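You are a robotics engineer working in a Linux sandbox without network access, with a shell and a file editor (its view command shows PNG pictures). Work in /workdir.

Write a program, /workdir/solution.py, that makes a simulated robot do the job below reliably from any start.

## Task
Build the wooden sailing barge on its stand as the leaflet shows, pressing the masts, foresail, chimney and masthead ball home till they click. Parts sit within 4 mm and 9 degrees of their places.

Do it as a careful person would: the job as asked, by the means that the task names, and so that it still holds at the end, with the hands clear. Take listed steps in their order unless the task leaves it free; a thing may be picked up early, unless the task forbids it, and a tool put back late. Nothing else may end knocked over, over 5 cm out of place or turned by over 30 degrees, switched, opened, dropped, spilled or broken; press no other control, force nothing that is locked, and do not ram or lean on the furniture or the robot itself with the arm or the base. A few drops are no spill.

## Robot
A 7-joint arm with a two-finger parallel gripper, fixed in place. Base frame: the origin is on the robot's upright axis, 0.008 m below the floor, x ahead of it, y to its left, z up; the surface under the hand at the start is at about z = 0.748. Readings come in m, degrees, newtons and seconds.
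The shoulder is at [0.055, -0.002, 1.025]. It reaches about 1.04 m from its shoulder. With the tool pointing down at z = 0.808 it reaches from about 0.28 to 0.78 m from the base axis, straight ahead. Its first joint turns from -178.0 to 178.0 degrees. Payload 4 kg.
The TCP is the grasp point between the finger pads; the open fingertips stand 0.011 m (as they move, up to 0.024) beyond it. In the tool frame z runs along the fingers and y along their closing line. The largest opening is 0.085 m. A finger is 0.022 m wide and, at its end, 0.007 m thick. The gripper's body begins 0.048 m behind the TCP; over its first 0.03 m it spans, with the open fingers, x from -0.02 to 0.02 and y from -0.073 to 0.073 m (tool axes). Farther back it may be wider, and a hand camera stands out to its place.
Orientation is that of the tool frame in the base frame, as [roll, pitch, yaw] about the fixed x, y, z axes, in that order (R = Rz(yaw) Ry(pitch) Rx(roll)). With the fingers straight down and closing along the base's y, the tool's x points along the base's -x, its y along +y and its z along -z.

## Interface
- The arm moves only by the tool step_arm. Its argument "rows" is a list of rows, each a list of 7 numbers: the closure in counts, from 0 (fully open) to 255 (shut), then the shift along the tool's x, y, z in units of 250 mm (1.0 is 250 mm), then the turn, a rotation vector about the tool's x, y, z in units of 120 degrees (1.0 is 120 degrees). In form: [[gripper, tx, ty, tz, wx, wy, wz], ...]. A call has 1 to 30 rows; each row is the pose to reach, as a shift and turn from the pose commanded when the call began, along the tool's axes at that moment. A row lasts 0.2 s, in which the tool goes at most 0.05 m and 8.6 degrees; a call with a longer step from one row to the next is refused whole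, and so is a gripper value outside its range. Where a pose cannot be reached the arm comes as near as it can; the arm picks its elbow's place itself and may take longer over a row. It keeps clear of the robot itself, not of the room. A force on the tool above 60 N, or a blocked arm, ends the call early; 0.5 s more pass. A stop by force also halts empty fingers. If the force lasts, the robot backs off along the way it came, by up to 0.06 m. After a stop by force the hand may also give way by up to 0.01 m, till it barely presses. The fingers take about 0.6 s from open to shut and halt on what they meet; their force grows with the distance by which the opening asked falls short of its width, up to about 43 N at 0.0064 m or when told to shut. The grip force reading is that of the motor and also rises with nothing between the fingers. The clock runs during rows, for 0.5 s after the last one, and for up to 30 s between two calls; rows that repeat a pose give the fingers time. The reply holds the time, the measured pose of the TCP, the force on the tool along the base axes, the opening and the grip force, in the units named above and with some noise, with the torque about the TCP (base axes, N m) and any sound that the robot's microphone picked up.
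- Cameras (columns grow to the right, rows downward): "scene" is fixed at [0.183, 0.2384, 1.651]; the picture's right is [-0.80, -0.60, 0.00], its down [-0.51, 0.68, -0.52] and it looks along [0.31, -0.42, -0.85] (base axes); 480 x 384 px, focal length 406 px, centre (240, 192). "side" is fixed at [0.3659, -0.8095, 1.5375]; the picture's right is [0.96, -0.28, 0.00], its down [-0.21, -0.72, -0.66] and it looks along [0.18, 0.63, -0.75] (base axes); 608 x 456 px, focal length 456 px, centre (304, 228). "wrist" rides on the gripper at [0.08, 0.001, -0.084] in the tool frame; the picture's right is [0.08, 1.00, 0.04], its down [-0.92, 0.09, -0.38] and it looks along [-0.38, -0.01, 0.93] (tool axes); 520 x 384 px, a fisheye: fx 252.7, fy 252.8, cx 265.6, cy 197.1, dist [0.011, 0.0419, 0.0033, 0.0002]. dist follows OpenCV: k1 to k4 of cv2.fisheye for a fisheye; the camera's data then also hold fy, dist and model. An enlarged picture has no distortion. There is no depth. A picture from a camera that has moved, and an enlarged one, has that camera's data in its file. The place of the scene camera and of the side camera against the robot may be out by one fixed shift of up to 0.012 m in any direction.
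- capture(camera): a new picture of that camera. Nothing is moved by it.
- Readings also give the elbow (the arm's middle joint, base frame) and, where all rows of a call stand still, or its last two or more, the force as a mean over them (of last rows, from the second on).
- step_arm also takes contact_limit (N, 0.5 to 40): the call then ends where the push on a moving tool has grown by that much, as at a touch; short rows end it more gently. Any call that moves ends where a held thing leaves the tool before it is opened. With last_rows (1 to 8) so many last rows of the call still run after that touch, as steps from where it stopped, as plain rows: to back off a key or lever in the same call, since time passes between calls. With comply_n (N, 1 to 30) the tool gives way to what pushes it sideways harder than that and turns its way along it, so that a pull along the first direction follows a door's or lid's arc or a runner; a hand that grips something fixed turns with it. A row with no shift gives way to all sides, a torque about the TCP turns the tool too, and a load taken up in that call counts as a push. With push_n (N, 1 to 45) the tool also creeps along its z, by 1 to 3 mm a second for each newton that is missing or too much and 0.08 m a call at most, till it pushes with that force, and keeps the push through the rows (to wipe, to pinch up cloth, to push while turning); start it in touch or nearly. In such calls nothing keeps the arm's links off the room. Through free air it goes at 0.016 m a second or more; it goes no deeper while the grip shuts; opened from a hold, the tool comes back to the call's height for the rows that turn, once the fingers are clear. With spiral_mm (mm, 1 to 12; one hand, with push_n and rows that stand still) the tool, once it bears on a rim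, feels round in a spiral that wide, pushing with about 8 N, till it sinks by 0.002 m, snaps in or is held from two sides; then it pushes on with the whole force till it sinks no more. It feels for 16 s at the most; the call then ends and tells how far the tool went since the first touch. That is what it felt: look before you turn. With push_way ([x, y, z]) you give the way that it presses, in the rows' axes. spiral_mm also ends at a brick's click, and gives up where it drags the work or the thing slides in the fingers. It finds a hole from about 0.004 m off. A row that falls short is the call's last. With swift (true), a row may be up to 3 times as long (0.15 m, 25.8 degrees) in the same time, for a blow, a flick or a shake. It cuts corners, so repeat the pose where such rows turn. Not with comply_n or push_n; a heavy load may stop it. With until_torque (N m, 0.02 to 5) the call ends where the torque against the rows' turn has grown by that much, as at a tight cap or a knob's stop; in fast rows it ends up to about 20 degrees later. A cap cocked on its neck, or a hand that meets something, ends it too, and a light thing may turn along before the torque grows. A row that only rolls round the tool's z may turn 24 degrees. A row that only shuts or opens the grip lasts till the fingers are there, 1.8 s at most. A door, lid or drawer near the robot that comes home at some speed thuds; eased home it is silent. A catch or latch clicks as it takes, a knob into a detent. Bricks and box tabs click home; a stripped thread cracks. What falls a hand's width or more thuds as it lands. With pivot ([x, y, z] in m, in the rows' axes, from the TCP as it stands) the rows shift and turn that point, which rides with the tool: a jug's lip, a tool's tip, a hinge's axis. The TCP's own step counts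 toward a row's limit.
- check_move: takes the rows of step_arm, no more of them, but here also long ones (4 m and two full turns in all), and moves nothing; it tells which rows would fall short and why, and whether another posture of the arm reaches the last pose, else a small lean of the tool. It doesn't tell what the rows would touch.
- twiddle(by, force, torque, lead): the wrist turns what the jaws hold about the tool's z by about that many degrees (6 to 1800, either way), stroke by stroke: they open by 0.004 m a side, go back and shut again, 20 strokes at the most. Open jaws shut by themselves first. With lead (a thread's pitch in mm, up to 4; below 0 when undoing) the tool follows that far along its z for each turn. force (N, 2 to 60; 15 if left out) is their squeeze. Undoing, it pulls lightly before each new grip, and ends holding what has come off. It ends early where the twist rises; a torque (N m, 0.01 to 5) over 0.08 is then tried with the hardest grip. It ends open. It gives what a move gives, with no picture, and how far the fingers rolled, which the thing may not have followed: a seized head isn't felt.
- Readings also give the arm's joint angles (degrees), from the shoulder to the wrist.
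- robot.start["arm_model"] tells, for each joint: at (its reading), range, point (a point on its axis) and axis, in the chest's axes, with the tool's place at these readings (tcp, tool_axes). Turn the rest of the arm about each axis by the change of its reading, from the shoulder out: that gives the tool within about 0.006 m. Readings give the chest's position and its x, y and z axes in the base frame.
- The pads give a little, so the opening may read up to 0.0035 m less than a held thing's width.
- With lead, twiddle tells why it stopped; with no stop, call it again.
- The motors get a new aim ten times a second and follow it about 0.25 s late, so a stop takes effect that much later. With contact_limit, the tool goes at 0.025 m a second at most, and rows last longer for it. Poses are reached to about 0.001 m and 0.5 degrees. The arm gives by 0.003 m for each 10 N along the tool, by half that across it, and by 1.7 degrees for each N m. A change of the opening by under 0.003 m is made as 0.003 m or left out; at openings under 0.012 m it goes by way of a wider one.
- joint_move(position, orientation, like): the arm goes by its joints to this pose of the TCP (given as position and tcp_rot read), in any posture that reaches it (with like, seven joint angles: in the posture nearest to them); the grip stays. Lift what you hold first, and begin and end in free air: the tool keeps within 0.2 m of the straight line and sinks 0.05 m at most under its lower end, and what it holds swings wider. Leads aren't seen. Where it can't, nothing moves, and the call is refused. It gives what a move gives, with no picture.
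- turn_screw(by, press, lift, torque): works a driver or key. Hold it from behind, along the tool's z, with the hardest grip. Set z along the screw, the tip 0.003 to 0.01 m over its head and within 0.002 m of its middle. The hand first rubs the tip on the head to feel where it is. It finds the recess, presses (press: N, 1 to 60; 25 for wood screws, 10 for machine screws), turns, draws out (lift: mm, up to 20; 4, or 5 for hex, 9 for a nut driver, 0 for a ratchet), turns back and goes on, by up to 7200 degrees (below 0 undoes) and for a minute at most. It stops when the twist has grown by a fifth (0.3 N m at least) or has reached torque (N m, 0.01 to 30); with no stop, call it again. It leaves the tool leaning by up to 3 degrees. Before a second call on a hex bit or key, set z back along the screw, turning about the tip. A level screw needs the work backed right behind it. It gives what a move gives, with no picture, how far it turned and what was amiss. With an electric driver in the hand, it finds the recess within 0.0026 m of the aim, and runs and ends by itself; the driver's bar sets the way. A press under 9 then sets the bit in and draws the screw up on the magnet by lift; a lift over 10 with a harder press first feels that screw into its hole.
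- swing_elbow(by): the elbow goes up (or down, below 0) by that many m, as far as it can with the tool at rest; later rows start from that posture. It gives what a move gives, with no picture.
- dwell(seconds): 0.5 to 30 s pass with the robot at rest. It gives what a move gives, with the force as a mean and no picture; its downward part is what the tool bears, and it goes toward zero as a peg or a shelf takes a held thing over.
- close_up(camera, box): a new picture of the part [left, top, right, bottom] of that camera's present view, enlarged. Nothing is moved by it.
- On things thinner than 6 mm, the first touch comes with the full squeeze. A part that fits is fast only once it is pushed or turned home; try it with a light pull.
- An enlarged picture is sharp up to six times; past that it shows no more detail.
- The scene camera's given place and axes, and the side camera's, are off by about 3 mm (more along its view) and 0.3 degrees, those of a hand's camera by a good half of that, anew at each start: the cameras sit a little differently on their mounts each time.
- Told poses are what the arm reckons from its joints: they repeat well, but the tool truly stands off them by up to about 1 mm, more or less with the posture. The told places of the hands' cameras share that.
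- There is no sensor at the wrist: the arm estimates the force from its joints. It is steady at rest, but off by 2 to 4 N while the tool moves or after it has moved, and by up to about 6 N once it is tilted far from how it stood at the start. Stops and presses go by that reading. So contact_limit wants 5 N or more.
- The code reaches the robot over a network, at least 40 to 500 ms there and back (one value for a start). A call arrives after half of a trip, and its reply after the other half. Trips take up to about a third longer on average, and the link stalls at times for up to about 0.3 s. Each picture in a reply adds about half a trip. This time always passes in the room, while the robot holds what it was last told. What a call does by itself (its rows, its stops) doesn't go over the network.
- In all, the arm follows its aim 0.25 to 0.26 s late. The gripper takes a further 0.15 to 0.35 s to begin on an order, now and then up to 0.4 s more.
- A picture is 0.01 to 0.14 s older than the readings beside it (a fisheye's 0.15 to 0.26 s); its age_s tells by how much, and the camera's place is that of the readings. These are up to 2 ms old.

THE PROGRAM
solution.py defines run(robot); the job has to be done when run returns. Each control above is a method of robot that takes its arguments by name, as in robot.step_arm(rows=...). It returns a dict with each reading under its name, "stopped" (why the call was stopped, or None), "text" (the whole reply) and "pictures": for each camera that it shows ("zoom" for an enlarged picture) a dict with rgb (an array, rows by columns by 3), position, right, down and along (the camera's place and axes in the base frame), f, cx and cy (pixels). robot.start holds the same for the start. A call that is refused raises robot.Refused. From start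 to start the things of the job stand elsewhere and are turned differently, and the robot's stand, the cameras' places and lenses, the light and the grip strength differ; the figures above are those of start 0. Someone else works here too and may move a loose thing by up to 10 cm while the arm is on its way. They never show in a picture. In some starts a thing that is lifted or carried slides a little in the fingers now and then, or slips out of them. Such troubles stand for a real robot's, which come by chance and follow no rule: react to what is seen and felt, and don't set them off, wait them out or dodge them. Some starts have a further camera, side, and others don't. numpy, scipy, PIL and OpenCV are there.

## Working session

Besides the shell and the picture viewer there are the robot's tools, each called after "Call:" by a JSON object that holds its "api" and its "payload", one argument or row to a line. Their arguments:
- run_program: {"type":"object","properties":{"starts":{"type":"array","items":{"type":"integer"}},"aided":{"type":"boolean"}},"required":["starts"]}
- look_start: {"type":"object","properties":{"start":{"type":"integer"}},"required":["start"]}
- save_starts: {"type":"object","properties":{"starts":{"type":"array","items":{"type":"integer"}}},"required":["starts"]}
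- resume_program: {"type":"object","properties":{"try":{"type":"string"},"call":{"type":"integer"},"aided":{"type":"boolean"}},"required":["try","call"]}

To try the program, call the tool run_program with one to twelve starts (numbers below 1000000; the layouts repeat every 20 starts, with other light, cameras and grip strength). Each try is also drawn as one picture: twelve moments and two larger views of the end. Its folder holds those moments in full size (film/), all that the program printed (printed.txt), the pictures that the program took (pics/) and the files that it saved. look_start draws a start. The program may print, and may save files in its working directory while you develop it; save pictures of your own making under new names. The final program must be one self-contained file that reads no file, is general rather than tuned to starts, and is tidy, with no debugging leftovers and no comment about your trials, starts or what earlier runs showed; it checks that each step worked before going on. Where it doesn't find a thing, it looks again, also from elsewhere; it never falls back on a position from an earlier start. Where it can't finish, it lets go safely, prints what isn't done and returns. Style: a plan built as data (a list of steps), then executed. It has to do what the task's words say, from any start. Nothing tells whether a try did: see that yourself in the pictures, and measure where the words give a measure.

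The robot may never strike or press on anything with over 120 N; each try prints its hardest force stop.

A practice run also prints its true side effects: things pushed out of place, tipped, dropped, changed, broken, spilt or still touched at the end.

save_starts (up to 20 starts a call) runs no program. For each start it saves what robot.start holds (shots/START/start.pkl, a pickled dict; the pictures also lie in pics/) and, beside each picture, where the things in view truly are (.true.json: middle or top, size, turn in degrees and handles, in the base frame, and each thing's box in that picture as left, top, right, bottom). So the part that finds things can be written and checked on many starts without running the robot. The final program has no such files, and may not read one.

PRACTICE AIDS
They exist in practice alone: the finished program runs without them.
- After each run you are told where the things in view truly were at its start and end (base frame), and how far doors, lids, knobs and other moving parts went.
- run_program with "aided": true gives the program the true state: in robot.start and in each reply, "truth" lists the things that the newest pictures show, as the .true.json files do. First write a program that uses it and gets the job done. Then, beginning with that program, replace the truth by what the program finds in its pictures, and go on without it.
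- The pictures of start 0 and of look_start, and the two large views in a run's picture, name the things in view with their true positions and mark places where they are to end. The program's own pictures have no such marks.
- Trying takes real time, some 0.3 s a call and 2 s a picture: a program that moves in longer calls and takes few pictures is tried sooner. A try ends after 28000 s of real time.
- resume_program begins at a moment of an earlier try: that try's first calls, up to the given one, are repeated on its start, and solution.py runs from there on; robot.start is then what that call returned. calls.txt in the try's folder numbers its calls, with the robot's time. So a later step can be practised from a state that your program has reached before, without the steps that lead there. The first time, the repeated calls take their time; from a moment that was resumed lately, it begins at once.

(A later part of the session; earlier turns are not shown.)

```bash
cd /workdir; cat > stat.py <<'EOF'
import json,collections,os,pickle
D=collections.defaultdict(list)
for i in range(40):
    seen={}
    for c in ['scene','side','wrist']:
        f=f'shots/{i}/pics/000_{c}.true.json'
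        if not os.path.exists(f): print('no',f); continue
        for t in json.load(open(f))['things']:
            seen[(t['name'],tuple(t.get('centre',t.get('top',[]))))]=t
    for t in seen.values(): D[t['name']].append((i,t))
for n,l in D.items():
    print(n,len(l),collections.Counter(tuple(t['size']) for i,t in l))
    print('  tilt',' '.join(f"{t['tilt']}" for i,t in l))
    import numpy as np
    c=np.array([t['centre'] for i,t in l]); print('  ',c.min(0),c.max(0),'maxr',np.hypot(c[:,0],c[:,1]).max().round(3),np.hypot(c[:,0],c[:,1]).min().round(3))
for n in ['rudder','main mast','topsail']:
  for i,t in D[n]:
    if i%20<3: print(n,i,t['centre'],t['yaw'],t['tilt'])
EOF
mv stat.py stats0.py; python3 stats0.py
```

```text
rudder 40 Counter({(0.05, 0.017, 0.044): 8, (0.051, 0.017, 0.044): 8, (0.052, 0.018, 0.045): 6, (0.05, 0.017, 0.043): 6, (0.053, 0.018, 0.046): 4, (0.049, 0.017, 0.042): 4, (0.049, 0.017, 0.043): 4})
  tilt 0 0 0 0 0 0 54 0 0 0 0 0 0 0 0 0 0 0 0 0 0 0 0 0 0 0 54 0 0 0 0 0 0 0 0 0 0 0 0 0
   [ 0.396 -0.01   0.751] [0.671 0.343 0.779] maxr 0.676 0.448
leeboard 80 Counter({(0.075, 0.025, 0.042): 24, (0.073, 0.024, 0.041): 16, (0.076, 0.025, 0.042): 12, (0.074, 0.024, 0.041): 8, (0.077, 0.025, 0.043): 4, (0.078, 0.026, 0.043): 4, (0.079, 0.026, 0.044): 4, (0.077, 0.026, 0.043): 4, (0.078, 0.026, 0.044): 4})
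  tilt 90 90 30 22 22 22 90 22 22 90 90 22 22 15 90 22 22 90 90 22 31 22 90 21 90 26 16 22 90 90 22 22 31 90 22 15 25 22 30 90 90 90 30 22 22 22 90 90 22 90 162 22 22 15 15 22 22 32 90 90 31 22 90 21 90 23 15 22 90 90 22 22 29 22 22 90 25 22 29 82
   [ 0.405 -0.503  0.735] [0.655 0.479 0.768] maxr 0.778 0.436
deck cabin 40 Counter({(0.038, 0.049, 0.031): 10, (0.038, 0.05, 0.031): 6, (0.039, 0.051, 0.032): 6, (0.038, 0.05, 0.032): 4, (0.04, 0.052, 0.033): 4, (0.037, 0.048, 0.03): 4, (0.037, 0.048, 0.031): 4, (0.039, 0.05, 0.032): 2})
  tilt 0 0 0 0 0 11 0 0 0 0 12 11 12 0 0 0 0 0 0 0 0 0 0 0 0 11 0 0 0 0 12 11 12 0 0 0 0 0 0 0
   [ 0.381 -0.026  0.752] [0.695 0.377 0.775] maxr 0.713 0.438
long hatch cover 40 Counter({(0.089, 0.041, 0.028): 8, (0.091, 0.042, 0.029): 6, (0.094, 0.043, 0.029): 6, (0.091, 0.042, 0.028): 6, (0.09, 0.041, 0.028): 4, (0.092, 0.042, 0.029): 4, (0.093, 0.042, 0.029): 2, (0.096, 0.044, 0.03): 2, (0.095, 0.044, 0.03): 2})
  tilt 0 0 0 5 0 0 7 0 0 0 8 0 0 0 0 0 6 0 0 6 0 0 0 5 0 0 7 0 0 0 8 0 0 0 0 0 6 0 0 6
   [ 0.331 -0.285  0.749] [0.617 0.13  0.771] maxr 0.623 0.35
toy barrel 160 Counter({(0.019, 0.018, 0.023): 64, (0.02, 0.019, 0.023): 32, (0.02, 0.019, 0.024): 32, (0.019, 0.018, 0.022): 32})
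  tilt 0 0 0 0 0 0 0 0 0 86 0 0 0 0 0 0 0 0 0 0 0 0 0 0 0 0 0 0 0 0 0 0 0 0 0 94 0 85 0 0 0 0 0 0 0 0 0 0 0 0 0 0 0 0 0 0 0 0 0 0 0 0 0 0 0 0 0 0 0 0 0 0 0 0 0 0 0 0 0 0 0 0 0 0 0 0 0 0 0 94 0 0 0 0 0 0 0 0 0 0 0 0 0 0 0 0 0 0 0 0 0 0 0 0 0 94 0 94 0 0 0 0 0 0 0 0 0 0 0 0 0 0 0 0 0 0 0 0 0 0 0 0 0 0 0 0 0 0 0 0 0 0 0 0 0 0 0 0 0 0
   [ 0.354 -0.514  0.741] [0.658 0.225 0.77 ] maxr 0.727 0.359
short hatch cover 40 Counter({(0.038, 0.042, 0.028): 10, (0.037, 0.041, 0.027): 8, (0.039, 0.043, 0.028): 6, (0.038, 0.042, 0.027): 6, (0.038, 0.041, 0.027): 4, (0.04, 0.044, 0.029): 4, (0.039, 0.042, 0.028): 2})
  tilt 0 0 12 0 0 0 0 12 0 0 0 0 0 0 0 0 0 0 0 0 0 0 12 0 0 0 0 12 0 0 0 0 0 0 0 0 0 0 0 0
   [ 0.371 -0.42   0.744] [0.68  0.104 0.771] maxr 0.706 0.392
lifebuoy 40 Counter({(0.035, 0.033, 0.01): 12, (0.034, 0.032, 0.01): 8, (0.036, 0.034, 0.011): 6, (0.034, 0.033, 0.01): 4, (0.035, 0.033, 0.011): 4, (0.035, 0.034, 0.011): 2, (0.037, 0.035, 0.011): 2, (0.036, 0.035, 0.011): 2})
  tilt 0 0 0 0 0 0 0 0 0 0 0 0 0 0 0 0 0 0 0 0 0 0 0 0 0 0 0 0 0 0 0 0 0 0 0 0 0 0 0 0
   [ 0.365 -0.543  0.743] [0.651 0.106 0.764] maxr 0.76 0.38
windlass 40 Counter({(0.017, 0.044, 0.019): 16, (0.017, 0.043, 0.019): 10, (0.018, 0.045, 0.02): 4, (0.018, 0.046, 0.02): 4, (0.017, 0.042, 0.018): 4, (0.018, 0.045, 0.019): 2})
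  tilt 13 16 0 0 0 0 0 0 0 0 0 0 0 0 0 0 0 0 0 0 14 16 0 0 0 0 0 0 0 0 0 0 0 0 0 90 0 0 0 0
   [ 0.413 -0.463  0.74 ] [0.611 0.259 0.768] maxr 0.745 0.413
topsail 40 Counter({(0.089, 0.015, 0.033): 8, (0.092, 0.016, 0.034): 6, (0.087, 0.015, 0.032): 6, (0.09, 0.015, 0.033): 4, (0.088, 0.015, 0.033): 4, (0.09, 0.015, 0.034): 4, (0.091, 0.015, 0.034): 2, (0.094, 0.016, 0.035): 2, (0.093, 0.016, 0.035): 2, (0.087, 0.015, 0.033): 2})
  tilt 5 5 5 5 5 5 5 5 5 5 5 5 5 5 5 5 5 5 5 6 5 5 5 5 5 5 5 5 5 5 5 5 5 5 5 5 5 5 5 6
   [ 0.624 -0.18   0.752] [0.802 0.438 0.773] maxr 0.826 0.654
stove chimney 40 Counter({(0.016, 0.015, 0.026): 14, (0.016, 0.015, 0.025): 12, (0.017, 0.016, 0.027): 6, (0.017, 0.016, 0.026): 4, (0.016, 0.016, 0.026): 4})
  tilt 88 88 88 88 88 88 88 88 88 88 88 88 88 88 88 88 88 92 92 88 88 88 88 88 88 88 88 88 88 88 88 88 88 88 88 88 88 92 92 88
   [0.38  0.098 0.738] [0.641 0.362 0.765] maxr 0.712 0.426
small mast 40 Counter({(0.061, 0.008, 0.103): 8, (0.059, 0.007, 0.1): 6, (0.06, 0.008, 0.101): 4, (0.061, 0.008, 0.102): 4, (0.062, 0.008, 0.104): 4, (0.063, 0.008, 0.106): 4, (0.062, 0.008, 0.105): 2, (0.064, 0.008, 0.108): 2, (0.06, 0.008, 0.102): 2, (0.064, 0.008, 0.107): 2, (0.06, 0.007, 0.1): 2})
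  tilt 2 2 2 2 2 2 2 2 2 2 2 2 2 2 2 2 2 2 2 2 2 2 2 2 2 2 2 2 2 2 2 2 2 2 2 2 2 2 2 2
   [0.702 0.077 0.788] [0.841 0.453 0.811] maxr 0.893 0.75
main mast 40 Counter({(0.114, 0.015, 0.172): 4, (0.113, 0.015, 0.17): 4, (0.114, 0.015, 0.171): 4, (0.118, 0.016, 0.178): 4, (0.111, 0.015, 0.167): 4, (0.117, 0.016, 0.176): 2, (0.115, 0.015, 0.174): 2, (0.116, 0.015, 0.174): 2, (0.115, 0.015, 0.173): 2, (0.12, 0.016, 0.181): 2, (0.114, 0.015, 0.173): 2, (0.113, 0.015, 0.171): 2, (0.111, 0.015, 0.168): 2, (0.119, 0.016, 0.18): 2, (0.112, 0.015, 0.168): 2})
  tilt 2 2 2 2 2 2 2 2 2 2 2 2 2 2 2 2 2 2 2 2 2 2 2 2 2 2 2 2 2 2 2 2 2 2 2 2 2 2 2 2
   [ 0.718 -0.441  0.821] [ 0.853 -0.059  0.847] maxr 0.918 0.757
rudder 0 [0.477, 0.13, 0.779] -7.0 0
rudder 1 [0.602, 0.03, 0.774] 71.0 0
rudder 2 [0.4, 0.256, 0.76] -86.0 0
rudder 20 [0.486, 0.137, 0.779] 163.0 0
rudder 21 [0.602, 0.03, 0.774] 71.0 0
rudder 22 [0.4, 0.256, 0.76] -86.0 0
main mast 0 [0.755, -0.441, 0.842] -89.0 2
main mast 1 [0.801, -0.363, 0.838] -92.0 2
main mast 2 [0.718, -0.241, 0.83] -88.0 2
main mast 20 [0.755, -0.441, 0.842] -89.0 2
main mast 21 [0.801, -0.363, 0.838] -92.0 2
main mast 22 [0.718, -0.241, 0.83] -88.0 2
topsail 0 [0.776, -0.179, 0.771] -123.0 5
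topsail 1 [0.725, 0.126, 0.766] -161.0 5
topsail 2 [0.737, 0.05, 0.76] -107.0 5
topsail 20 [0.775, -0.18, 0.771] -123.0 5
topsail 21 [0.725, 0.126, 0.766] -161.0 5
topsail 22 [0.737, 0.05, 0.76] -107.0 5
```

```bash
cd /workdir
cat > solution.py <<'EOF'
import numpy as np, pickle, time
from scipy.spatial.transform import Rotation as Rot
def run(robot):
    st={'r':robot.start}
    def pose():
        r=st['r']; return np.array(r['position']),Rot.from_euler('xyz',r['tcp_rot'],degrees=True).as_matrix()
    def down(yaw,tilt=0):
        return (Rot.from_euler('z',yaw,degrees=True)*Rot.from_euler('y',tilt,degrees=True)*Rot.from_euler('x',180,degrees=True)).as_matrix()
    def go(p,R,g=0,**kw):
        p0,R0=pose()
        d=R0.T@(np.array(p)-p0); w=Rot.from_matrix(R0.T@R).as_rotvec(degrees=True)
        n=int(max(np.linalg.norm(d)/0.04,np.linalg.norm(w)/8))+1
        rows=[[g,*(d*k/n/0.25),*(w*k/n/120)] for k in range(1,n+1)]
        t=time.time()
        r=st['r']=robot.step_arm(rows=[[float(x) for x in a] for a in rows],**kw)
        p1,R1=pose()
        print('go',n,round(time.time()-t,2),r['t'],((p1-p)*1000).round(1),Rot.from_matrix(R1@R.T).as_rotvec(degrees=True).round(2),r['joint angles'],r['force'],r['opening'],r['stopped'],list(r['pictures']))
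        return r
    go([0.45,-0.3,1.02],down(-90))
    r=go([0.5,-0.2,0.98],down(0))
    print(r['text'])
    go([0.5,-0.2,0.98],down(0))
    go([0.5,-0.2,0.98],down(0))
    go([0.5,-0.2,0.98],down(0))
    t=time.time();r=robot.capture(camera='wrist');print(time.time()-t)
    print(r['text'],list(r))
    print({k:(v if k!='rgb' else v.shape) for k,v in r['pictures']['wrist'].items()})
    for box in ([130,0,390,192],[0,0,520,384],[200,100,330,196],[0,0,130,96]):
        t=time.time();r=robot.close_up(camera='wrist',box=box)
        print(time.time()-t,r['text'],{k:(v if k!='rgb' else v.shape) for k,v in r['pictures']['zoom'].items()})
    for g in (50,100,150,180,200,220,255):
        go([0.5,-0.2,0.98],down(0),g);go([0.5,-0.2,0.98],down(0),g)
    robot.capture(camera='wrist')
EOF
```

```text
(no output)
```

Call:
{"api": "run_program", "payload": {
  "starts": [0],
  "aided": true
}}

```text
start 0: the program ran to its end; ended at 33 s after 25 calls; force stops 0; side effects: none; picture: runs/006_start0/film.png
truly, at the start (base frame, m): rudder middle [0.477, 0.13, 0.779], turned -7.0 degrees; leeboard middle [0.535, 0.16, 0.757], turned 54.0 degrees; leeboard middle [0.484, -0.182, 0.759], turned 7.0 degrees; deck cabin middle [0.552, -0.026, 0.773], turned 142.0 degrees; long hatch cover middle [0.504, -0.254, 0.771], turned -122.0 degrees; toy barrel middle [0.552, -0.317, 0.768], turned -142.0 degrees; toy barrel middle [0.509, -0.086, 0.768], turned 4.0 degrees; toy barrel middle [0.375, -0.384, 0.76], turned 22.0 degrees; toy barrel middle [0.377, -0.184, 0.76], turned 145.0 degrees; short hatch cover middle [0.373, -0.12, 0.762], turned -72.0 degrees; lifebuoy middle [0.503, -0.543, 0.754], turned -98.0 degrees; windlass middle [0.461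, -0.335, 0.763], turned -119.0 degrees; topsail middle [0.776, -0.179, 0.771], turned -123.0 degrees; stove chimney middle [0.415, 0.106, 0.756], turned 18.0 degrees; small mast middle [0.746, 0.078, 0.808], turned -89.0 degrees; main mast middle [0.755, -0.441, 0.842], turned -89.0 degrees
truly, at the end (base frame, m): rudder middle [0.477, 0.13, 0.779], turned -7.0 degrees; leeboard middle [0.535, 0.16, 0.757], turned 54.0 degrees; leeboard middle [0.484, -0.182, 0.759], turned 7.0 degrees; deck cabin middle [0.552, -0.026, 0.773], turned 142.0 degrees; long hatch cover middle [0.504, -0.254, 0.771], turned -122.0 degrees; toy barrel middle [0.552, -0.317, 0.768], turned -142.0 degrees; toy barrel middle [0.509, -0.086, 0.768], turned 4.0 degrees; toy barrel middle [0.375, -0.384, 0.76], turned 22.0 degrees; toy barrel middle [0.377, -0.184, 0.76], turned 145.0 degrees; short hatch cover middle [0.373, -0.12, 0.762], turned -72.0 degrees; lifebuoy middle [0.503, -0.543, 0.754], turned -98.0 degrees; windlass middle [0.461, -0.335, 0.763], turned -119.0 degrees; topsail middle [0.776, -0.179, 0.771], turned -123.0 degrees; stove chimney middle [0.415, 0.106, 0.756], turned 18.0 degrees; small mast middle [0.746, 0.078, 0.808], turned -89.0 degrees; main mast middle [0.755, -0.441, 0.842], turned -89.0 degrees
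along': array([-0.3792,  0.0088, -0.9253]), 'f': 121.3, 'cx': 259.8, 'cy': 259.8, 'age_s': 0.227, 'rgb': (520, 520, 3)}
0.9162163734436035 3.73 times; it has an f, cx and cy of its own {'position': array([ 0.5808, -0.2016,  1.0646]), 'right': array([ 0.0805, -0.9958, -0.0424]), 'down': array([-0.9219, -0.0906,  0.3768]), 'along': array([-0.3791,  0.0087, -0.9253]), 'f': 942.4, 'cx': 262.3, 'cy': 456.1, 'age_s': 0.252, 'rgb': (520, 520, 3)}
0.8923065662384033 1.22 times; it has an f, cx and cy of its own {'position': array([ 0.5808, -0.2016,  1.0646]), 'right': array([ 0.0805, -0.9958, -0.0424]), 'down': array([-0.9219, -0.0906,  0.3768]), 'along': array([-0.3792,  0.0088, -0.9253]), 'f': 309.5, 'cx': 663.5, 'cy': 663.5, 'age_s': 0.225, 'rgb': (520, 520, 3)}
go 1 1.16 14.6 [-0.3 -0.2  0.3] [ 0.3  0.2 -0. ] [-50.0, 33.1, -42.2, 82.5, 22.3, 73.2, 5.9] [1.4, -0.6, 0.9] 0.0684 None []
go 1 0.75 15.7 [-0.5 -0.2 -0.9] [-0.1 -0.1 -0. ] [-49.9, 32.9, -42.2, 83.2, 22.5, 72.5, 5.6] [1.0, -0.6, 1.0] 0.0684 None []
go 1 0.99 17.3 [-0.6 -0.2  0.3] [-0.1 -0.1 -0. ] [-50.0, 32.8, -42.2, 83.1, 22.5, 72.6, 5.7] [1.3, -0.4, 0.8] 0.0524 None []
go 1 0.86 18.4 [0.8 0.7 0.5] [ 0.3  0.2 -0. ] [-49.7, 33.2, -42.2, 82.4, 22.3, 73.2, 5.8] [1.2, -0.5, 0.7] 0.0524 None []
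go 1 0.98 20.1 [ 0.  -0.7 -0.2] [-0.1 -0.1 -0. ] [-49.9, 32.9, -42.1, 83.1, 22.5, 72.5, 5.7] [1.4, 0.2, 0.6] 0.0352 None []
go 1 0.66 21.2 [ 0.1 -0.7 -0.3] [-0.1 -0.1 -0. ] [-49.9, 32.9, -42.1, 83.0, 22.5, 72.5, 5.7] [1.4, 0.1, 0.6] 0.0352 None []
go 1 0.92 22.8 [0.  0.7 0.8] [-0.1 -0.1 -0. ] [-49.8, 32.8, -42.1, 83.0, 22.4, 72.6, 5.6] [1.3, -0.1, 0.9] 0.0252 None []
go 1 0.83 23.9 [ 0.3  0.7 -0.4] [ 0.3  0.2 -0. ] [-49.8, 33.2, -42.1, 82.6, 22.3, 73.0, 5.8] [1.3, 0.0, 1.1] 0.0252 None []
go 1 0.94 25.5 [-0.1 -0.7 -0.4] [-0.1 -0.1 -0. ] [-49.9, 32.8, -42.1, 83.1, 22.5, 72.5, 5.7] [1.2, 0.3, 1.0] 0.0184 None []
go 1 0.66 26.5 [-0.5  0.2  0.6] [-0.1 -0.1 -0. ] [-49.9, 32.7, -42.1, 83.1, 22.4, 72.6, 5.7] [0.9, 0.6, 0.7] 0.0184 None []
go 1 1.03 28.1 [-0.2 -0.3 -0.5] [ 0.3  0.1 -0. ] [-49.9, 33.1, -42.1, 82.7, 22.2, 73.0, 6.0] [1.2, 1.3, -0.1] 0.0112 None []
go 1 0.98 29.2 [ 0.7  0.3 -0.4] [-0.4  0.2  0. ] [-49.2, 32.9, -41.7, 82.8, 22.8, 72.9, 5.3] [1.0, 1.0, -0.8] 0.0112 None []
go 1 1.1 30.8 [-0.3 -0.1  0.7] [-0.1 -0.2 -0. ] [-49.9, 32.7, -42.0, 83.1, 22.3, 72.5, 5.8] [1.8, 0.9, -0.7] 0.0 None []
go 1 0.85 31.9 [-0.2 -0.1 -0.4] [ 0.3  0.1 -0. ] [-49.8, 33.1, -42.0, 82.7, 22.2, 73.0, 6.0] [1.5, 1.1, -0.7] 0.0 None []
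```

```bash
cd /workdir; cut -c1-420 runs/005_start0/printed.txt | head -50
```

```text
cut: runs/005_start0/printed.txt: No such file or directory
```

```bash
cd /workdir; cut -c1-420 runs/006_start0/printed.txt | head -24; python3 -c "
from PIL import Image
import glob
fs=sorted(glob.glob('runs/006_start0/pics/*.png'))[3:]
print(fs)
m=Image.new('RGB',(520*3,1040))
for i,f in enumerate(fs): m.paste(Image.open(f),((i%3)*520,(i//3)*520))
m.save('pics/a.png')"
```

```text
go 12 2.06 3.2 [-0.2  0.  -0.2] [0.1 0.3 0.2] [-49.5, 27.9, -19.5, 76.3, 9.3, 77.6, -59.8] [0.0, -0.4, -0.3] 0.0852 None []
go 12 1.92 6.5 [ 1.1 -0.1  0.1] [-0.1 -0.1 -0.3] [-49.7, 33.0, -42.1, 82.8, 22.6, 72.8, 5.2] [1.9, -0.7, 1.0] 0.0852 None []
t: 6.5
position: [0.5011, -0.2001, 0.9801]
tcp_rot: [179.9, -0.1, -0.3]
force: [1.9, -0.7, 1.0]
torque: [0.05, 0.38, 0.09]
opening: 0.0852
gripper_force: 0.0
joint angles: [-49.7, 33.0, -42.1, 82.8, 22.6, 72.8, 5.2]
elbow: [0.2, -0.1771, 1.3804]
joints allow a turn about the tool's z of: [250.0, -200.0]
chest position: [0.0, -0.0, 1.0248]
chest axes: [[1.0, 0.0, 0.0], [0.0, 1.0, 0.0], [0.0, 0.0, 1.0]]
go 1 0.95 7.6 [-0.5 -0.3  0.5] [-0.1 -0.1  0.1] [-50.0, 32.8, -42.3, 83.1, 22.5, 72.6, 5.7] [1.3, -1.4, 0.9] 0.0852 None []
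go 1 0.68 8.7 [ 0.2  0.2 -0.8] [-0.1 -0.1 -0. ] [-49.8, 32.9, -42.2, 83.1, 22.6, 72.5, 5.5] [1.4, -1.3, 0.7] 0.0852 None []
go 1 0.71 9.9 [0.5 0.6 0.5] [-0.1 -0.1 -0. ] [-49.8, 32.9, -42.2, 83.0, 22.5, 72.7, 5.6] [1.5, -1.2, 1.1] 0.0852 None []
1.420607328414917
taken ['stopped', 'text', 'taken', 'truth', 'pictures']
{'position': array([ 0.5808, -0.2016,  1.0647]), 'right': array([ 0.0805, -0.9958, -0.0423]), 'down': array([-0.9219, -0.0905,  0.3768]), 'along': array([-0.3791,  0.0087, -0.9253]), 'f': 252.7, 'cx': 265.6, 'cy': 197.1, 'fy': 252.8, 'dist': array([0.011 , 0.0419, 0.0033, 0.0002]), 'model': 'fisheye', 'age_s': 0.245, 'rgb': (384, 520, 3)}
0.9002044200897217 1.48 times; it has an f, cx and cy of its own {'position': array([ 0.5808, -0.2016,  1.0646]), 'right': array([ 0.0805, -0.9958, -0.0424]), 'down': array([-0.9219, -0.0906,  0.3769]), 'along': array([-0.3792,  0.0088, -0.9253]), 'f': 374.6, 'cx': 273.1, 'cy': 462.2, 'age_s': 0.25, 'rgb': (520, 520, 3)}
1.0745859146118164 0.48 times; it has an f, cx and cy of its own {'position': array([ 0.5808, -0.2016,  1.0646]), 'right': array([ 0.0804, -0.9958, -0.0424]), 'down': array([-0.9219, -0.0906,  0.3768]), 'along': array([-0.3792,  0.0088, -0.9253]), 'f': 121.3, 'cx': 259.8, 'cy': 259.8, 'age_s': 0.227, 'rgb': (520, 520, 3)}
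0.9162163734436035 3.73 times; it has an f, cx and cy of its own {'position': array([ 0.5808, -0.2016,  1.0646]), 'right': array([ 0.0805, -0.9958, -0.0424]), 'down': array([-0.9219, -0.0906,  0.3768]), 'along': array([-0.3791,  0.0087, -0.9253]), 'f': 942.4, 'cx': 262.3, 'cy': 456.1, 'age_s': 0.252, 'rgb': (520, 520, 3)}
0.8923065662384033 1.22 times; it has an f, cx and cy of its own {'position': array([ 0.5808, -0.2016,  1.0646]), 'right': array([ 0.0805, -0.9958, -0.0424]), 'down': array([-0.9219, -0.0906,  0.3768]), 'along': array([-0.3792,  0.0088, -0.9253]), 'f': 309.5, 'cx': 663.5, 'cy': 663.5, 'age_s': 0.225, 'rgb': (520, 520, 3)}
['runs/006_start0/pics/007_wrist.png', 'runs/006_start0/pics/008_zoom.png', 'runs/006_start0/pics/009_zoom.png', 'runs/006_start0/pics/011_zoom.png', 'runs/006_start0/pics/012_zoom.png', 'runs/006_start0/pics/030_wrist.png']
```

View /workdir/pics/a.png

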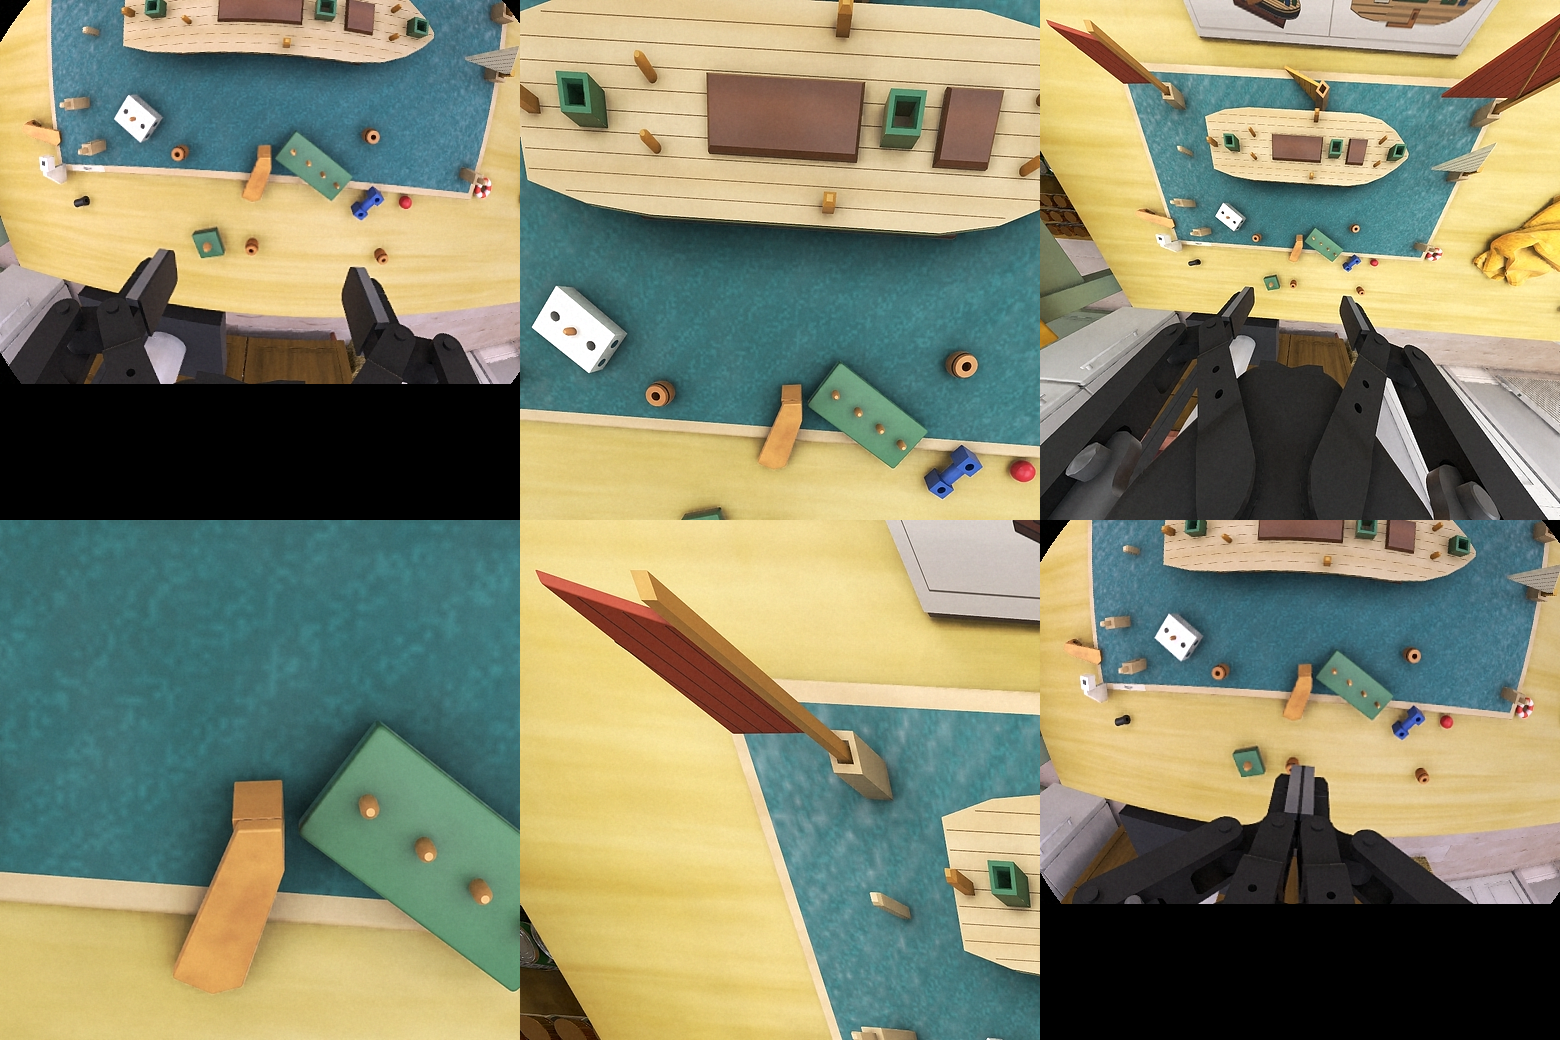

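```bash
cd /workdir; cat > solution.py <<'EOF'
import numpy as np, pickle, time
from scipy.spatial.transform import Rotation as Rot
def run(robot):
    st={'r':robot.start}
    print(time.time())
    def pose():
        r=st['r']; return np.array(r['position']),Rot.from_euler('xyz',r['tcp_rot'],degrees=True).as_matrix()
    def down(yaw,tilt=0):
        return (Rot.from_euler('z',yaw,degrees=True)*Rot.from_euler('y',tilt,degrees=True)*Rot.from_euler('x',180,degrees=True)).as_matrix()
    t=time.time()
    r=st['r']=robot.joint_move(position=[0.55,-0.1,1.0],orientation=[180,0,0],like=[-10,30,0,80,0,70,0])
    print(time.time()-t,r['text'])
    p0,R0=pose()
    def st_(d,w=(0,0,0),n=1):
        t=time.time()
        r=st['r']=robot.step_arm(rows=[[0,d[0]/250,d[1]/250,d[2]/250,w[0]/120,w[1]/120,w[2]/120]]*n)
        p,R=pose()
        print(d,w,(R0.T@(p-p0)*1000).round(1),r['tcp_rot'],r['force'],round(time.time()-t,1))
    for i in range(3): st_((0,0,0))
    for i in range(6): st_((0.2,0,0))
    for i in range(4): st_((0,0.4,0))
    for i in range(4): st_((0,0,0.6))
    for i in range(4): st_((-1.3,0,0))
    for i in range(4): st_((0,0,0),(0.15,0,0))
    for i in range(4): st_((0,0,0),(0,0,0.3))
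    st_((0,0,10));st_((0,0,-10));st_((0,0,0),n=5)
    print(robot.check_move(rows=[[0,1.5,0,0,0,0,0]]))
    print(robot.check_move(rows=[[0,0.1,0,0,0,0,0]]))
    print(time.time())
EOF
```

```text
(no output)
```

Call:
{"api": "run_program", "payload": {
  "starts": [0,1]
}}

```text
start 0: the program ran to its end; ended at 45 s after 35 calls; force stops 0; side effects: none; picture: runs/007_start0/film.png
truly, at the start (base frame, m): rudder middle [0.477, 0.13, 0.779], turned -7.0 degrees; leeboard middle [0.535, 0.16, 0.757], turned 54.0 degrees; leeboard middle [0.484, -0.182, 0.759], turned 7.0 degrees; deck cabin middle [0.552, -0.026, 0.773], turned 142.0 degrees; long hatch cover middle [0.504, -0.254, 0.771], turned -122.0 degrees; toy barrel middle [0.552, -0.317, 0.768], turned -142.0 degrees; toy barrel middle [0.509, -0.086, 0.768], turned 4.0 degrees; toy barrel middle [0.375, -0.384, 0.76], turned 22.0 degrees; toy barrel middle [0.377, -0.184, 0.76], turned 145.0 degrees; short hatch cover middle [0.373, -0.12, 0.762], turned -72.0 degrees; lifebuoy middle [0.503, -0.543, 0.754], turned -98.0 degrees; windlass middle [0.461, -0.335, 0.763], turned -119.0 degrees; topsail middle [0.776, -0.179, 0.771], turned -123.0 degrees; stove chimney middle [0.415, 0.106, 0.756], turned 18.0 degrees; small mast middle [0.746, 0.078, 0.808], turned -89.0 degrees; main mast middle [0.755, -0.441, 0.842], turned -89.0 degrees
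truly, at the end (base frame, m): rudder middle [0.477, 0.13, 0.779], turned -7.0 degrees; leeboard middle [0.535, 0.16, 0.757], turned 54.0 degrees; leeboard middle [0.484, -0.182, 0.759], turned 7.0 degrees; deck cabin middle [0.552, -0.026, 0.773], turned 142.0 degrees; long hatch cover middle [0.504, -0.254, 0.771], turned -122.0 degrees; toy barrel middle [0.552, -0.317, 0.768], turned -142.0 degrees; toy barrel middle [0.509, -0.086, 0.768], turned 4.0 degrees; toy barrel middle [0.375, -0.384, 0.76], turned 22.0 degrees; toy barrel middle [0.377, -0.184, 0.76], turned 145.0 degrees; short hatch cover middle [0.373, -0.12, 0.762], turned -72.0 degrees; lifebuoy middle [0.503, -0.543, 0.754], turned -98.0 degrees; windlass middle [0.461, -0.335, 0.763], turned -119.0 degrees; topsail middle [0.776, -0.179, 0.771], turned -123.0 degrees; stove chimney middle [0.415, 0.106, 0.756], turned 18.0 degrees; small mast middle [0.746, 0.078, 0.808], turned -89.0 degrees; main mast middle [0.755, -0.441, 0.842], turned -89.0 degrees
, 0.0, -0.2] [1.5, -1.7, 0.1] 0.7
(0.2, 0, 0) (0, 0, 0) [ 0.8 -0.5 -0.5] [179.7, 0.0, -0.2] [1.4, -1.7, 0.1] 0.7
(0.2, 0, 0) (0, 0, 0) [ 0.8 -0.5 -0.5] [179.7, 0.0, -0.2] [1.4, -1.8, 0.0] 0.7
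(0, 0.4, 0) (0, 0, 0) [ 1.3  0.4 -0.4] [179.7, 0.0, -0.2] [0.9, -1.4, 0.1] 0.8
(0, 0.4, 0) (0, 0, 0) [ 1.4  0.4 -0.4] [179.7, 0.0, -0.2] [1.0, -1.4, 0.0] 0.9
(0, 0.4, 0) (0, 0, 0) [ 0.5  0.9 -0.4] [179.7, 0.0, -0.2] [0.5, -1.5, -0.4] 0.7
(0, 0.4, 0) (0, 0, 0) [ 0.5  0.8 -0.4] [179.7, 0.0, -0.2] [0.5, -1.6, -0.5] 0.7
(0, 0, 0.6) (0, 0, 0) [1.3 1.7 0.9] [179.7, 0.0, -0.2] [0.5, -1.5, -0.2] 0.7
(0, 0, 0.6) (0, 0, 0) [1.3 1.6 0.7] [179.7, 0.0, -0.2] [0.5, -1.5, -0.2] 0.7
(0, 0, 0.6) (0, 0, 0) [1.2 1.6 1.8] [179.7, 0.0, -0.2] [0.7, -1.2, 0.1] 0.9
(0, 0, 0.6) (0, 0, 0) [1.2 1.6 1.7] [179.7, 0.0, -0.2] [0.7, -1.2, 0.1] 0.7
(-1.3, 0, 0) (0, 0, 0) [-0.4  1.7  2.5] [179.7, 0.0, -0.2] [1.7, -0.7, 0.4] 0.7
(-1.3, 0, 0) (0, 0, 0) [-1.8  1.3  2.5] [179.7, 0.0, -0.2] [1.9, -0.5, -0.4] 0.7
(-1.3, 0, 0) (0, 0, 0) [-3.1  1.1  2.4] [179.7, 0.0, -0.2] [1.3, -0.8, -0.4] 0.8
(-1.3, 0, 0) (0, 0, 0) [-3.6  1.9  2.3] [179.7, 0.0, -0.2] [1.0, -0.5, -0.2] 0.9
(0, 0, 0) (0.15, 0, 0) [-4.5  1.4  2.5] [-179.6, -0.1, -0.2] [1.1, 0.3, -0.3] 0.7
(0, 0, 0) (0.15, 0, 0) [-4.6  1.6  2.6] [-179.8, 0.0, -0.2] [1.3, 0.0, -0.2] 0.7
(0, 0, 0) (0.15, 0, 0) [-4.5  1.5  2.5] [-179.8, 0.0, -0.2] [1.4, 0.0, -0.1] 0.7
(0, 0, 0) (0.15, 0, 0) [-4.5  1.5  2.5] [-179.8, 0.0, -0.2] [1.3, 0.0, -0.1] 0.7
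(0, 0, 0) (0, 0, 0.3) [-4.6  1.5  2.5] [-179.8, 0.0, -0.2] [1.3, -0.1, -0.1] 1.0
(0, 0, 0) (0, 0, 0.3) [-4.6  1.8  2.7] [-179.4, 0.3, -0.7] [1.7, 0.5, 0.1] 0.7
(0, 0, 0) (0, 0, 0.3) [-4.5  1.6  2.5] [-179.4, 0.3, -0.7] [1.7, 0.4, 0.1] 0.7
(0, 0, 0) (0, 0, 0.3) [-4.5  1.6  2.5] [-179.4, 0.3, -1.2] [1.8, 0.4, -0.1] 0.7
(0, 0, 10) (0, 0, 0) [-4.1  1.7 12.1] [-179.4, 0.3, -1.2] [0.4, 0.1, 0.5] 0.7
(0, 0, -10) (0, 0, 0) [-4.9  1.5  1.6] [-179.4, 0.2, -1.2] [1.3, 0.2, 0.1] 1.0
(0, 0, 0) (0, 0, 0) [-4.8  1.5  2. ] [-179.4, 0.3, -1.2] [1.4, 0.3, 0.1] 1.2
{'stopped': None, 'text': 'would fall short: row 1 (row 1: joint 4 at its end (1 is at the shoulder); short by 0.189 m and 0.0 degrees; no clear posture reaches the last pose from here)', 'would fall short': 'row 1 (row 1: joint 4 at its end (1 is at the shoulder); short by 0.189 m and 0.0 degrees; no clear posture reaches the last pose from here)', 'pictures': {}}
{'stopped': None, 'text': 'every row is in reach', 'every row is in reach': '', 'pictures': {}}
1799100233.3024633

start 1: the program ran to its end; ended at 39 s after 35 calls; force stops 0; side effects: none; picture: runs/007_start1/film.png
truly, at the start (base frame, m): rudder middle [0.602, 0.03, 0.774], turned 71.0 degrees; leeboard middle [0.521, 0.066, 0.757], turned -140.0 degrees; leeboard middle [0.59, -0.308, 0.76], turned 159.0 degrees; deck cabin middle [0.576, 0.19, 0.767], turned 114.0 degrees; long hatch cover middle [0.61, -0.076, 0.766], turned -134.0 degrees; toy barrel middle [0.51, -0.173, 0.754], turned 60.0 degrees; toy barrel middle [0.609, -0.243, 0.763], turned 174.0 degrees; toy barrel middle [0.409, -0.21, 0.754], turned -115.0 degrees; toy barrel middle [0.459, -0.108, 0.754], turned 104.0 degrees; short hatch cover middle [0.535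, -0.245, 0.765], turned 39.0 degrees; lifebuoy middle [0.603, -0.382, 0.757], turned -87.0 degrees; windlass middle [0.509, -0.345, 0.758], turned 93.0 degrees; topsail middle [0.725, 0.126, 0.766], turned -161.0 degrees; stove chimney middle [0.524, 0.211, 0.75], turned -91.0 degrees; small mast middle [0.824, 0.167, 0.803], turned -92.0 degrees; main mast middle [0.801, -0.363, 0.838], turned -92.0 degrees
truly, at the end (base frame, m): rudder middle [0.602, 0.03, 0.774], turned 71.0 degrees; leeboard middle [0.521, 0.066, 0.757], turned -140.0 degrees; leeboard middle [0.59, -0.308, 0.76], turned 159.0 degrees; deck cabin middle [0.576, 0.19, 0.767], turned 114.0 degrees; long hatch cover middle [0.61, -0.076, 0.766], turned -134.0 degrees; toy barrel middle [0.51, -0.173, 0.754], turned 60.0 degrees; toy barrel middle [0.609, -0.243, 0.763], turned 174.0 degrees; toy barrel middle [0.409, -0.21, 0.754], turned -115.0 degrees; toy barrel middle [0.459, -0.108, 0.754], turned 104.0 degrees; short hatch cover middle [0.535, -0.245, 0.765], turned 39.0 degrees; lifebuoy middle [0.603, -0.382, 0.757], turned -87.0 degrees; windlass middle [0.509, -0.345, 0.758], turned 93.0 degrees; topsail middle [0.725, 0.126, 0.766], turned -161.0 degrees; stove chimney middle [0.524, 0.211, 0.75], turned -91.0 degrees; small mast middle [0.824, 0.167, 0.803], turned -92.0 degrees; main mast middle [0.801, -0.363, 0.838], turned -92.0 degrees
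 0) (0, 0, 0) [ 1.  -0.5 -0. ] [-180.0, 0.1, -0.2] [-2.5, -1.2, -0.1] 0.6
(0.2, 0, 0) (0, 0, 0) [ 1.  -0.5 -0. ] [-180.0, 0.1, -0.2] [-2.7, -1.1, -0.1] 0.6
(0, 0.4, 0) (0, 0, 0) [ 1.  -0.5 -0. ] [-180.0, 0.1, -0.2] [-2.5, -1.3, -0.1] 0.6
(0, 0.4, 0) (0, 0, 0) [ 1.2  0.6 -0.1] [-180.0, 0.1, -0.2] [-2.3, -1.0, -1.2] 0.5
(0, 0.4, 0) (0, 0, 0) [ 1.2  0.5 -0. ] [-180.0, 0.1, -0.2] [-2.1, -1.0, -1.3] 0.5
(0, 0.4, 0) (0, 0, 0) [ 1.2  0.5 -0.1] [-180.0, 0.1, -0.2] [-2.1, -0.9, -1.2] 0.8
(0, 0, 0.6) (0, 0, 0) [1.4 1.8 1.1] [-180.0, 0.1, -0.2] [-2.4, -0.6, -0.5] 0.6
(0, 0, 0.6) (0, 0, 0) [1.4 1.7 0.9] [-180.0, 0.1, -0.2] [-2.4, -0.7, -0.4] 0.6
(0, 0, 0.6) (0, 0, 0) [1.2 0.6 2. ] [-180.0, 0.1, -0.2] [-1.5, -0.3, -0.6] 0.6
(0, 0, 0.6) (0, 0, 0) [1.2 0.8 3. ] [-180.0, 0.1, -0.2] [-2.3, -0.9, -0.2] 0.6
(-1.3, 0, 0) (0, 0, 0) [0.2 0.9 3. ] [-180.0, 0.1, -0.2] [-1.0, -1.2, -1.1] 0.6
(-1.3, 0, 0) (0, 0, 0) [-0.9  1.5  2.9] [-180.0, 0.1, -0.2] [-1.2, -0.7, -0.4] 0.8
(-1.3, 0, 0) (0, 0, 0) [-2.1  1.6  3.2] [-180.0, 0.1, -0.2] [-0.8, 0.3, 0.2] 0.6
(-1.3, 0, 0) (0, 0, 0) [-3.5  0.9  3. ] [-180.0, 0.1, -0.2] [-1.4, 1.1, -0.9] 0.6
(0, 0, 0) (0.15, 0, 0) [-3.5  0.9  3.2] [-180.0, 0.1, -0.2] [-1.3, 0.9, -0.7] 0.6
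(0, 0, 0) (0.15, 0, 0) [-3.5  0.9  3.2] [-180.0, 0.1, -0.2] [-1.3, 1.0, -0.9] 0.6
(0, 0, 0) (0.15, 0, 0) [-3.5  0.9  3.2] [-179.5, 0.2, -0.2] [-2.5, 0.2, -0.3] 0.6
(0, 0, 0) (0.15, 0, 0) [-3.5  1.   3.2] [-179.5, 0.2, -0.2] [-2.4, 0.2, -0.4] 0.8
(0, 0, 0) (0, 0, 0.3) [-3.5  1.   3.1] [-179.5, 0.2, -0.2] [-2.4, 0.2, -0.4] 0.6
(0, 0, 0) (0, 0, 0.3) [-3.5  0.9  3.2] [-179.5, 0.2, -0.7] [-1.7, 0.6, -0.8] 0.6
(0, 0, 0) (0, 0, 0.3) [-3.5  1.   3.1] [-179.5, 0.2, -0.7] [-1.5, 0.7, -0.7] 0.6
(0, 0, 0) (0, 0, 0.3) [-3.5  0.9  3.2] [-179.5, 0.2, -1.2] [-1.9, 1.0, 0.4] 0.6
(0, 0, 10) (0, 0, 0) [-4.5  1.3 12.6] [-179.5, 0.2, -1.2] [-3.0, 0.2, 0.5] 0.6
(0, 0, -10) (0, 0, 0) [-4.2  1.4  2.1] [-179.5, 0.2, -1.2] [-2.5, -0.2, -0.1] 0.8
(0, 0, 0) (0, 0, 0) [-4.2  1.4  2.3] [-179.5, 0.2, -1.2] [-2.4, -0.1, 0.0] 1.0
{'stopped': None, 'text': 'would fall short: row 1 (row 1: joint 4 at its end (1 is at the shoulder); short by 0.189 m and 0.0 degrees; no clear posture reaches the last pose from here)', 'would fall short': 'row 1 (row 1: joint 4 at its end (1 is at the shoulder); short by 0.189 m and 0.0 degrees; no clear posture reaches the last pose from here)', 'pictures': {}}
{'stopped': None, 'text': 'every row is in reach', 'every row is in reach': '', 'pictures': {}}
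1799100231.7817116
```

```bash
cd /workdir; ls runs; cut -c1-300 $(ls -d runs/*start0 | tail -1)/printed.txt;  f=$(ls -d runs/*start1 | tail -1)/printed.txt; head -1 $f; tail -1 $f
```

```text
002_start1
003_start0
004_start0
006_start0
007_start0
007_start1
1799100202.8911047
4.641759872436523 t: 7.1
position: [0.5502, -0.1002, 0.9997]
tcp_rot: [179.7, 0.1, -0.2]
force: [1.8, -1.1, 0.5]
torque: [0.11, 0.27, -0.09]
opening: 0.0852
gripper_force: 0.1
joint angles: [-16.1, 28.5, -7.5, 77.7, 4.0, 74.1, 8.2]
elbow: [0.2501, -0.06, 1.3948]
chest position: [0.0, -0.0, 1.0248]
chest axes: [[1.0, 0.0, 0.0], [0.0, 1.0, 0.0], [0.0, 0.0, 1.0]]
(0, 0, 0) (0, 0, 0) [-0.1  0.2 -0.2] [179.7, 0.0, -0.2] [1.7, -1.1, 0.6] 1.2
(0, 0, 0) (0, 0, 0) [-0.1  0.2 -0.2] [179.7, 0.0, -0.2] [1.7, -1.1, 0.5] 0.8
(0, 0, 0) (0, 0, 0) [-0.1  0.2 -0.2] [179.7, 0.0, -0.2] [1.7, -1.0, 0.5] 0.7
(0.2, 0, 0) (0, 0, 0) [-0.1  0.2 -0.2] [179.7, 0.0, -0.2] [1.7, -1.1, 0.5] 0.7
(0.2, 0, 0) (0, 0, 0) [-0.1  0.2 -0.2] [179.7, 0.0, -0.2] [1.6, -1.1, 0.5] 0.7
(0.2, 0, 0) (0, 0, 0) [-0.1  0.2 -0.2] [179.7, 0.0, -0.2] [1.7, -1.1, 0.5] 0.9
(0.2, 0, 0) (0, 0, 0) [ 0.8 -0.6 -0.4] [179.7, 0.0, -0.2] [1.5, -1.7, 0.1] 0.7
(0.2, 0, 0) (0, 0, 0) [ 0.8 -0.5 -0.5] [179.7, 0.0, -0.2] [1.4, -1.7, 0.1] 0.7
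(0.2, 0, 0) (0, 0, 0) [ 0.8 -0.5 -0.5] [179.7, 0.0, -0.2] [1.4, -1.8, 0.0] 0.7
(0, 0.4, 0) (0, 0, 0) [ 1.3  0.4 -0.4] [179.7, 0.0, -0.2] [0.9, -1.4, 0.1] 0.8
(0, 0.4, 0) (0, 0, 0) [ 1.4  0.4 -0.4] [179.7, 0.0, -0.2] [1.0, -1.4, 0.0] 0.9
(0, 0.4, 0) (0, 0, 0) [ 0.5  0.9 -0.4] [179.7, 0.0, -0.2] [0.5, -1.5, -0.4] 0.7
(0, 0.4, 0) (0, 0, 0) [ 0.5  0.8 -0.4] [179.7, 0.0, -0.2] [0.5, -1.6, -0.5] 0.7
(0, 0, 0.6) (0, 0, 0) [1.3 1.7 0.9] [179.7, 0.0, -0.2] [0.5, -1.5, -0.2] 0.7
(0, 0, 0.6) (0, 0, 0) [1.3 1.6 0.7] [179.7, 0.0, -0.2] [0.5, -1.5, -0.2] 0.7
(0, 0, 0.6) (0, 0, 0) [1.2 1.6 1.8] [179.7, 0.0, -0.2] [0.7, -1.2, 0.1] 0.9
(0, 0, 0.6) (0, 0, 0) [1.2 1.6 1.7] [179.7, 0.0, -0.2] [0.7, -1.2, 0.1] 0.7
(-1.3, 0, 0) (0, 0, 0) [-0.4  1.7  2.5] [179.7, 0.0, -0.2] [1.7, -0.7, 0.4] 0.7
(-1.3, 0, 0) (0, 0, 0) [-1.8  1.3  2.5] [179.7, 0.0, -0.2] [1.9, -0.5, -0.4] 0.7
(-1.3, 0, 0) (0, 0, 0) [-3.1  1.1  2.4] [179.7, 0.0, -0.2] [1.3, -0.8, -0.4] 0.8
(-1.3, 0, 0) (0, 0, 0) [-3.6  1.9  2.3] [179.7, 0.0, -0.2] [1.0, -0.5, -0.2] 0.9
(0, 0, 0) (0.15, 0, 0) [-4.5  1.4  2.5] [-179.6, -0.1, -0.2] [1.1, 0.3, -0.3] 0.7
(0, 0, 0) (0.15, 0, 0) [-4.6  1.6  2.6] [-179.8, 0.0, -0.2] [1.3, 0.0, -0.2] 0.7
(0, 0, 0) (0.15, 0, 0) [-4.5  1.5  2.5] [-179.8, 0.0, -0.2] [1.4, 0.0, -0.1] 0.7
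(0, 0, 0) (0.15, 0, 0) [-4.5  1.5  2.5] [-179.8, 0.0, -0.2] [1.3, 0.0, -0.1] 0.7
(0, 0, 0) (0, 0, 0.3) [-4.6  1.5  2.5] [-179.8, 0.0, -0.2] [1.3, -0.1, -0.1] 1.0
(0, 0, 0) (0, 0, 0.3) [-4.6  1.8  2.7] [-179.4, 0.3, -0.7] [1.7, 0.5, 0.1] 0.7
(0, 0, 0) (0, 0, 0.3) [-4.5  1.6  2.5] [-179.4, 0.3, -0.7] [1.7, 0.4, 0.1] 0.7
(0, 0, 0) (0, 0, 0.3) [-4.5  1.6  2.5] [-179.4, 0.3, -1.2] [1.8, 0.4, -0.1] 0.7
(0, 0, 10) (0, 0, 0) [-4.1  1.7 12.1] [-179.4, 0.3, -1.2] [0.4, 0.1, 0.5] 0.7
(0, 0, -10) (0, 0, 0) [-4.9  1.5  1.6] [-179.4, 0.2, -1.2] [1.3, 0.2, 0.1] 1.0
(0, 0, 0) (0, 0, 0) [-4.8  1.5  2. ] [-179.4, 0.3, -1.2] [1.4, 0.3, 0.1] 1.2
{'stopped': None, 'text': 'would fall short: row 1 (row 1: joint 4 at its end (1 is at the shoulder); short by 0.189 m and 0.0 degrees; no clear posture reaches the last pose from here)', 'would fall short': 'row 1 (row 1: joint 4 at its end (1 is at the shoulder); short by 0.189 m and 0.0 degrees; 
{'stopped': None, 'text': 'every row is in reach', 'every row is in reach': '', 'pictures': {}}
1799100233.3024633
1799100206.3034198
1799100231.7817116
```

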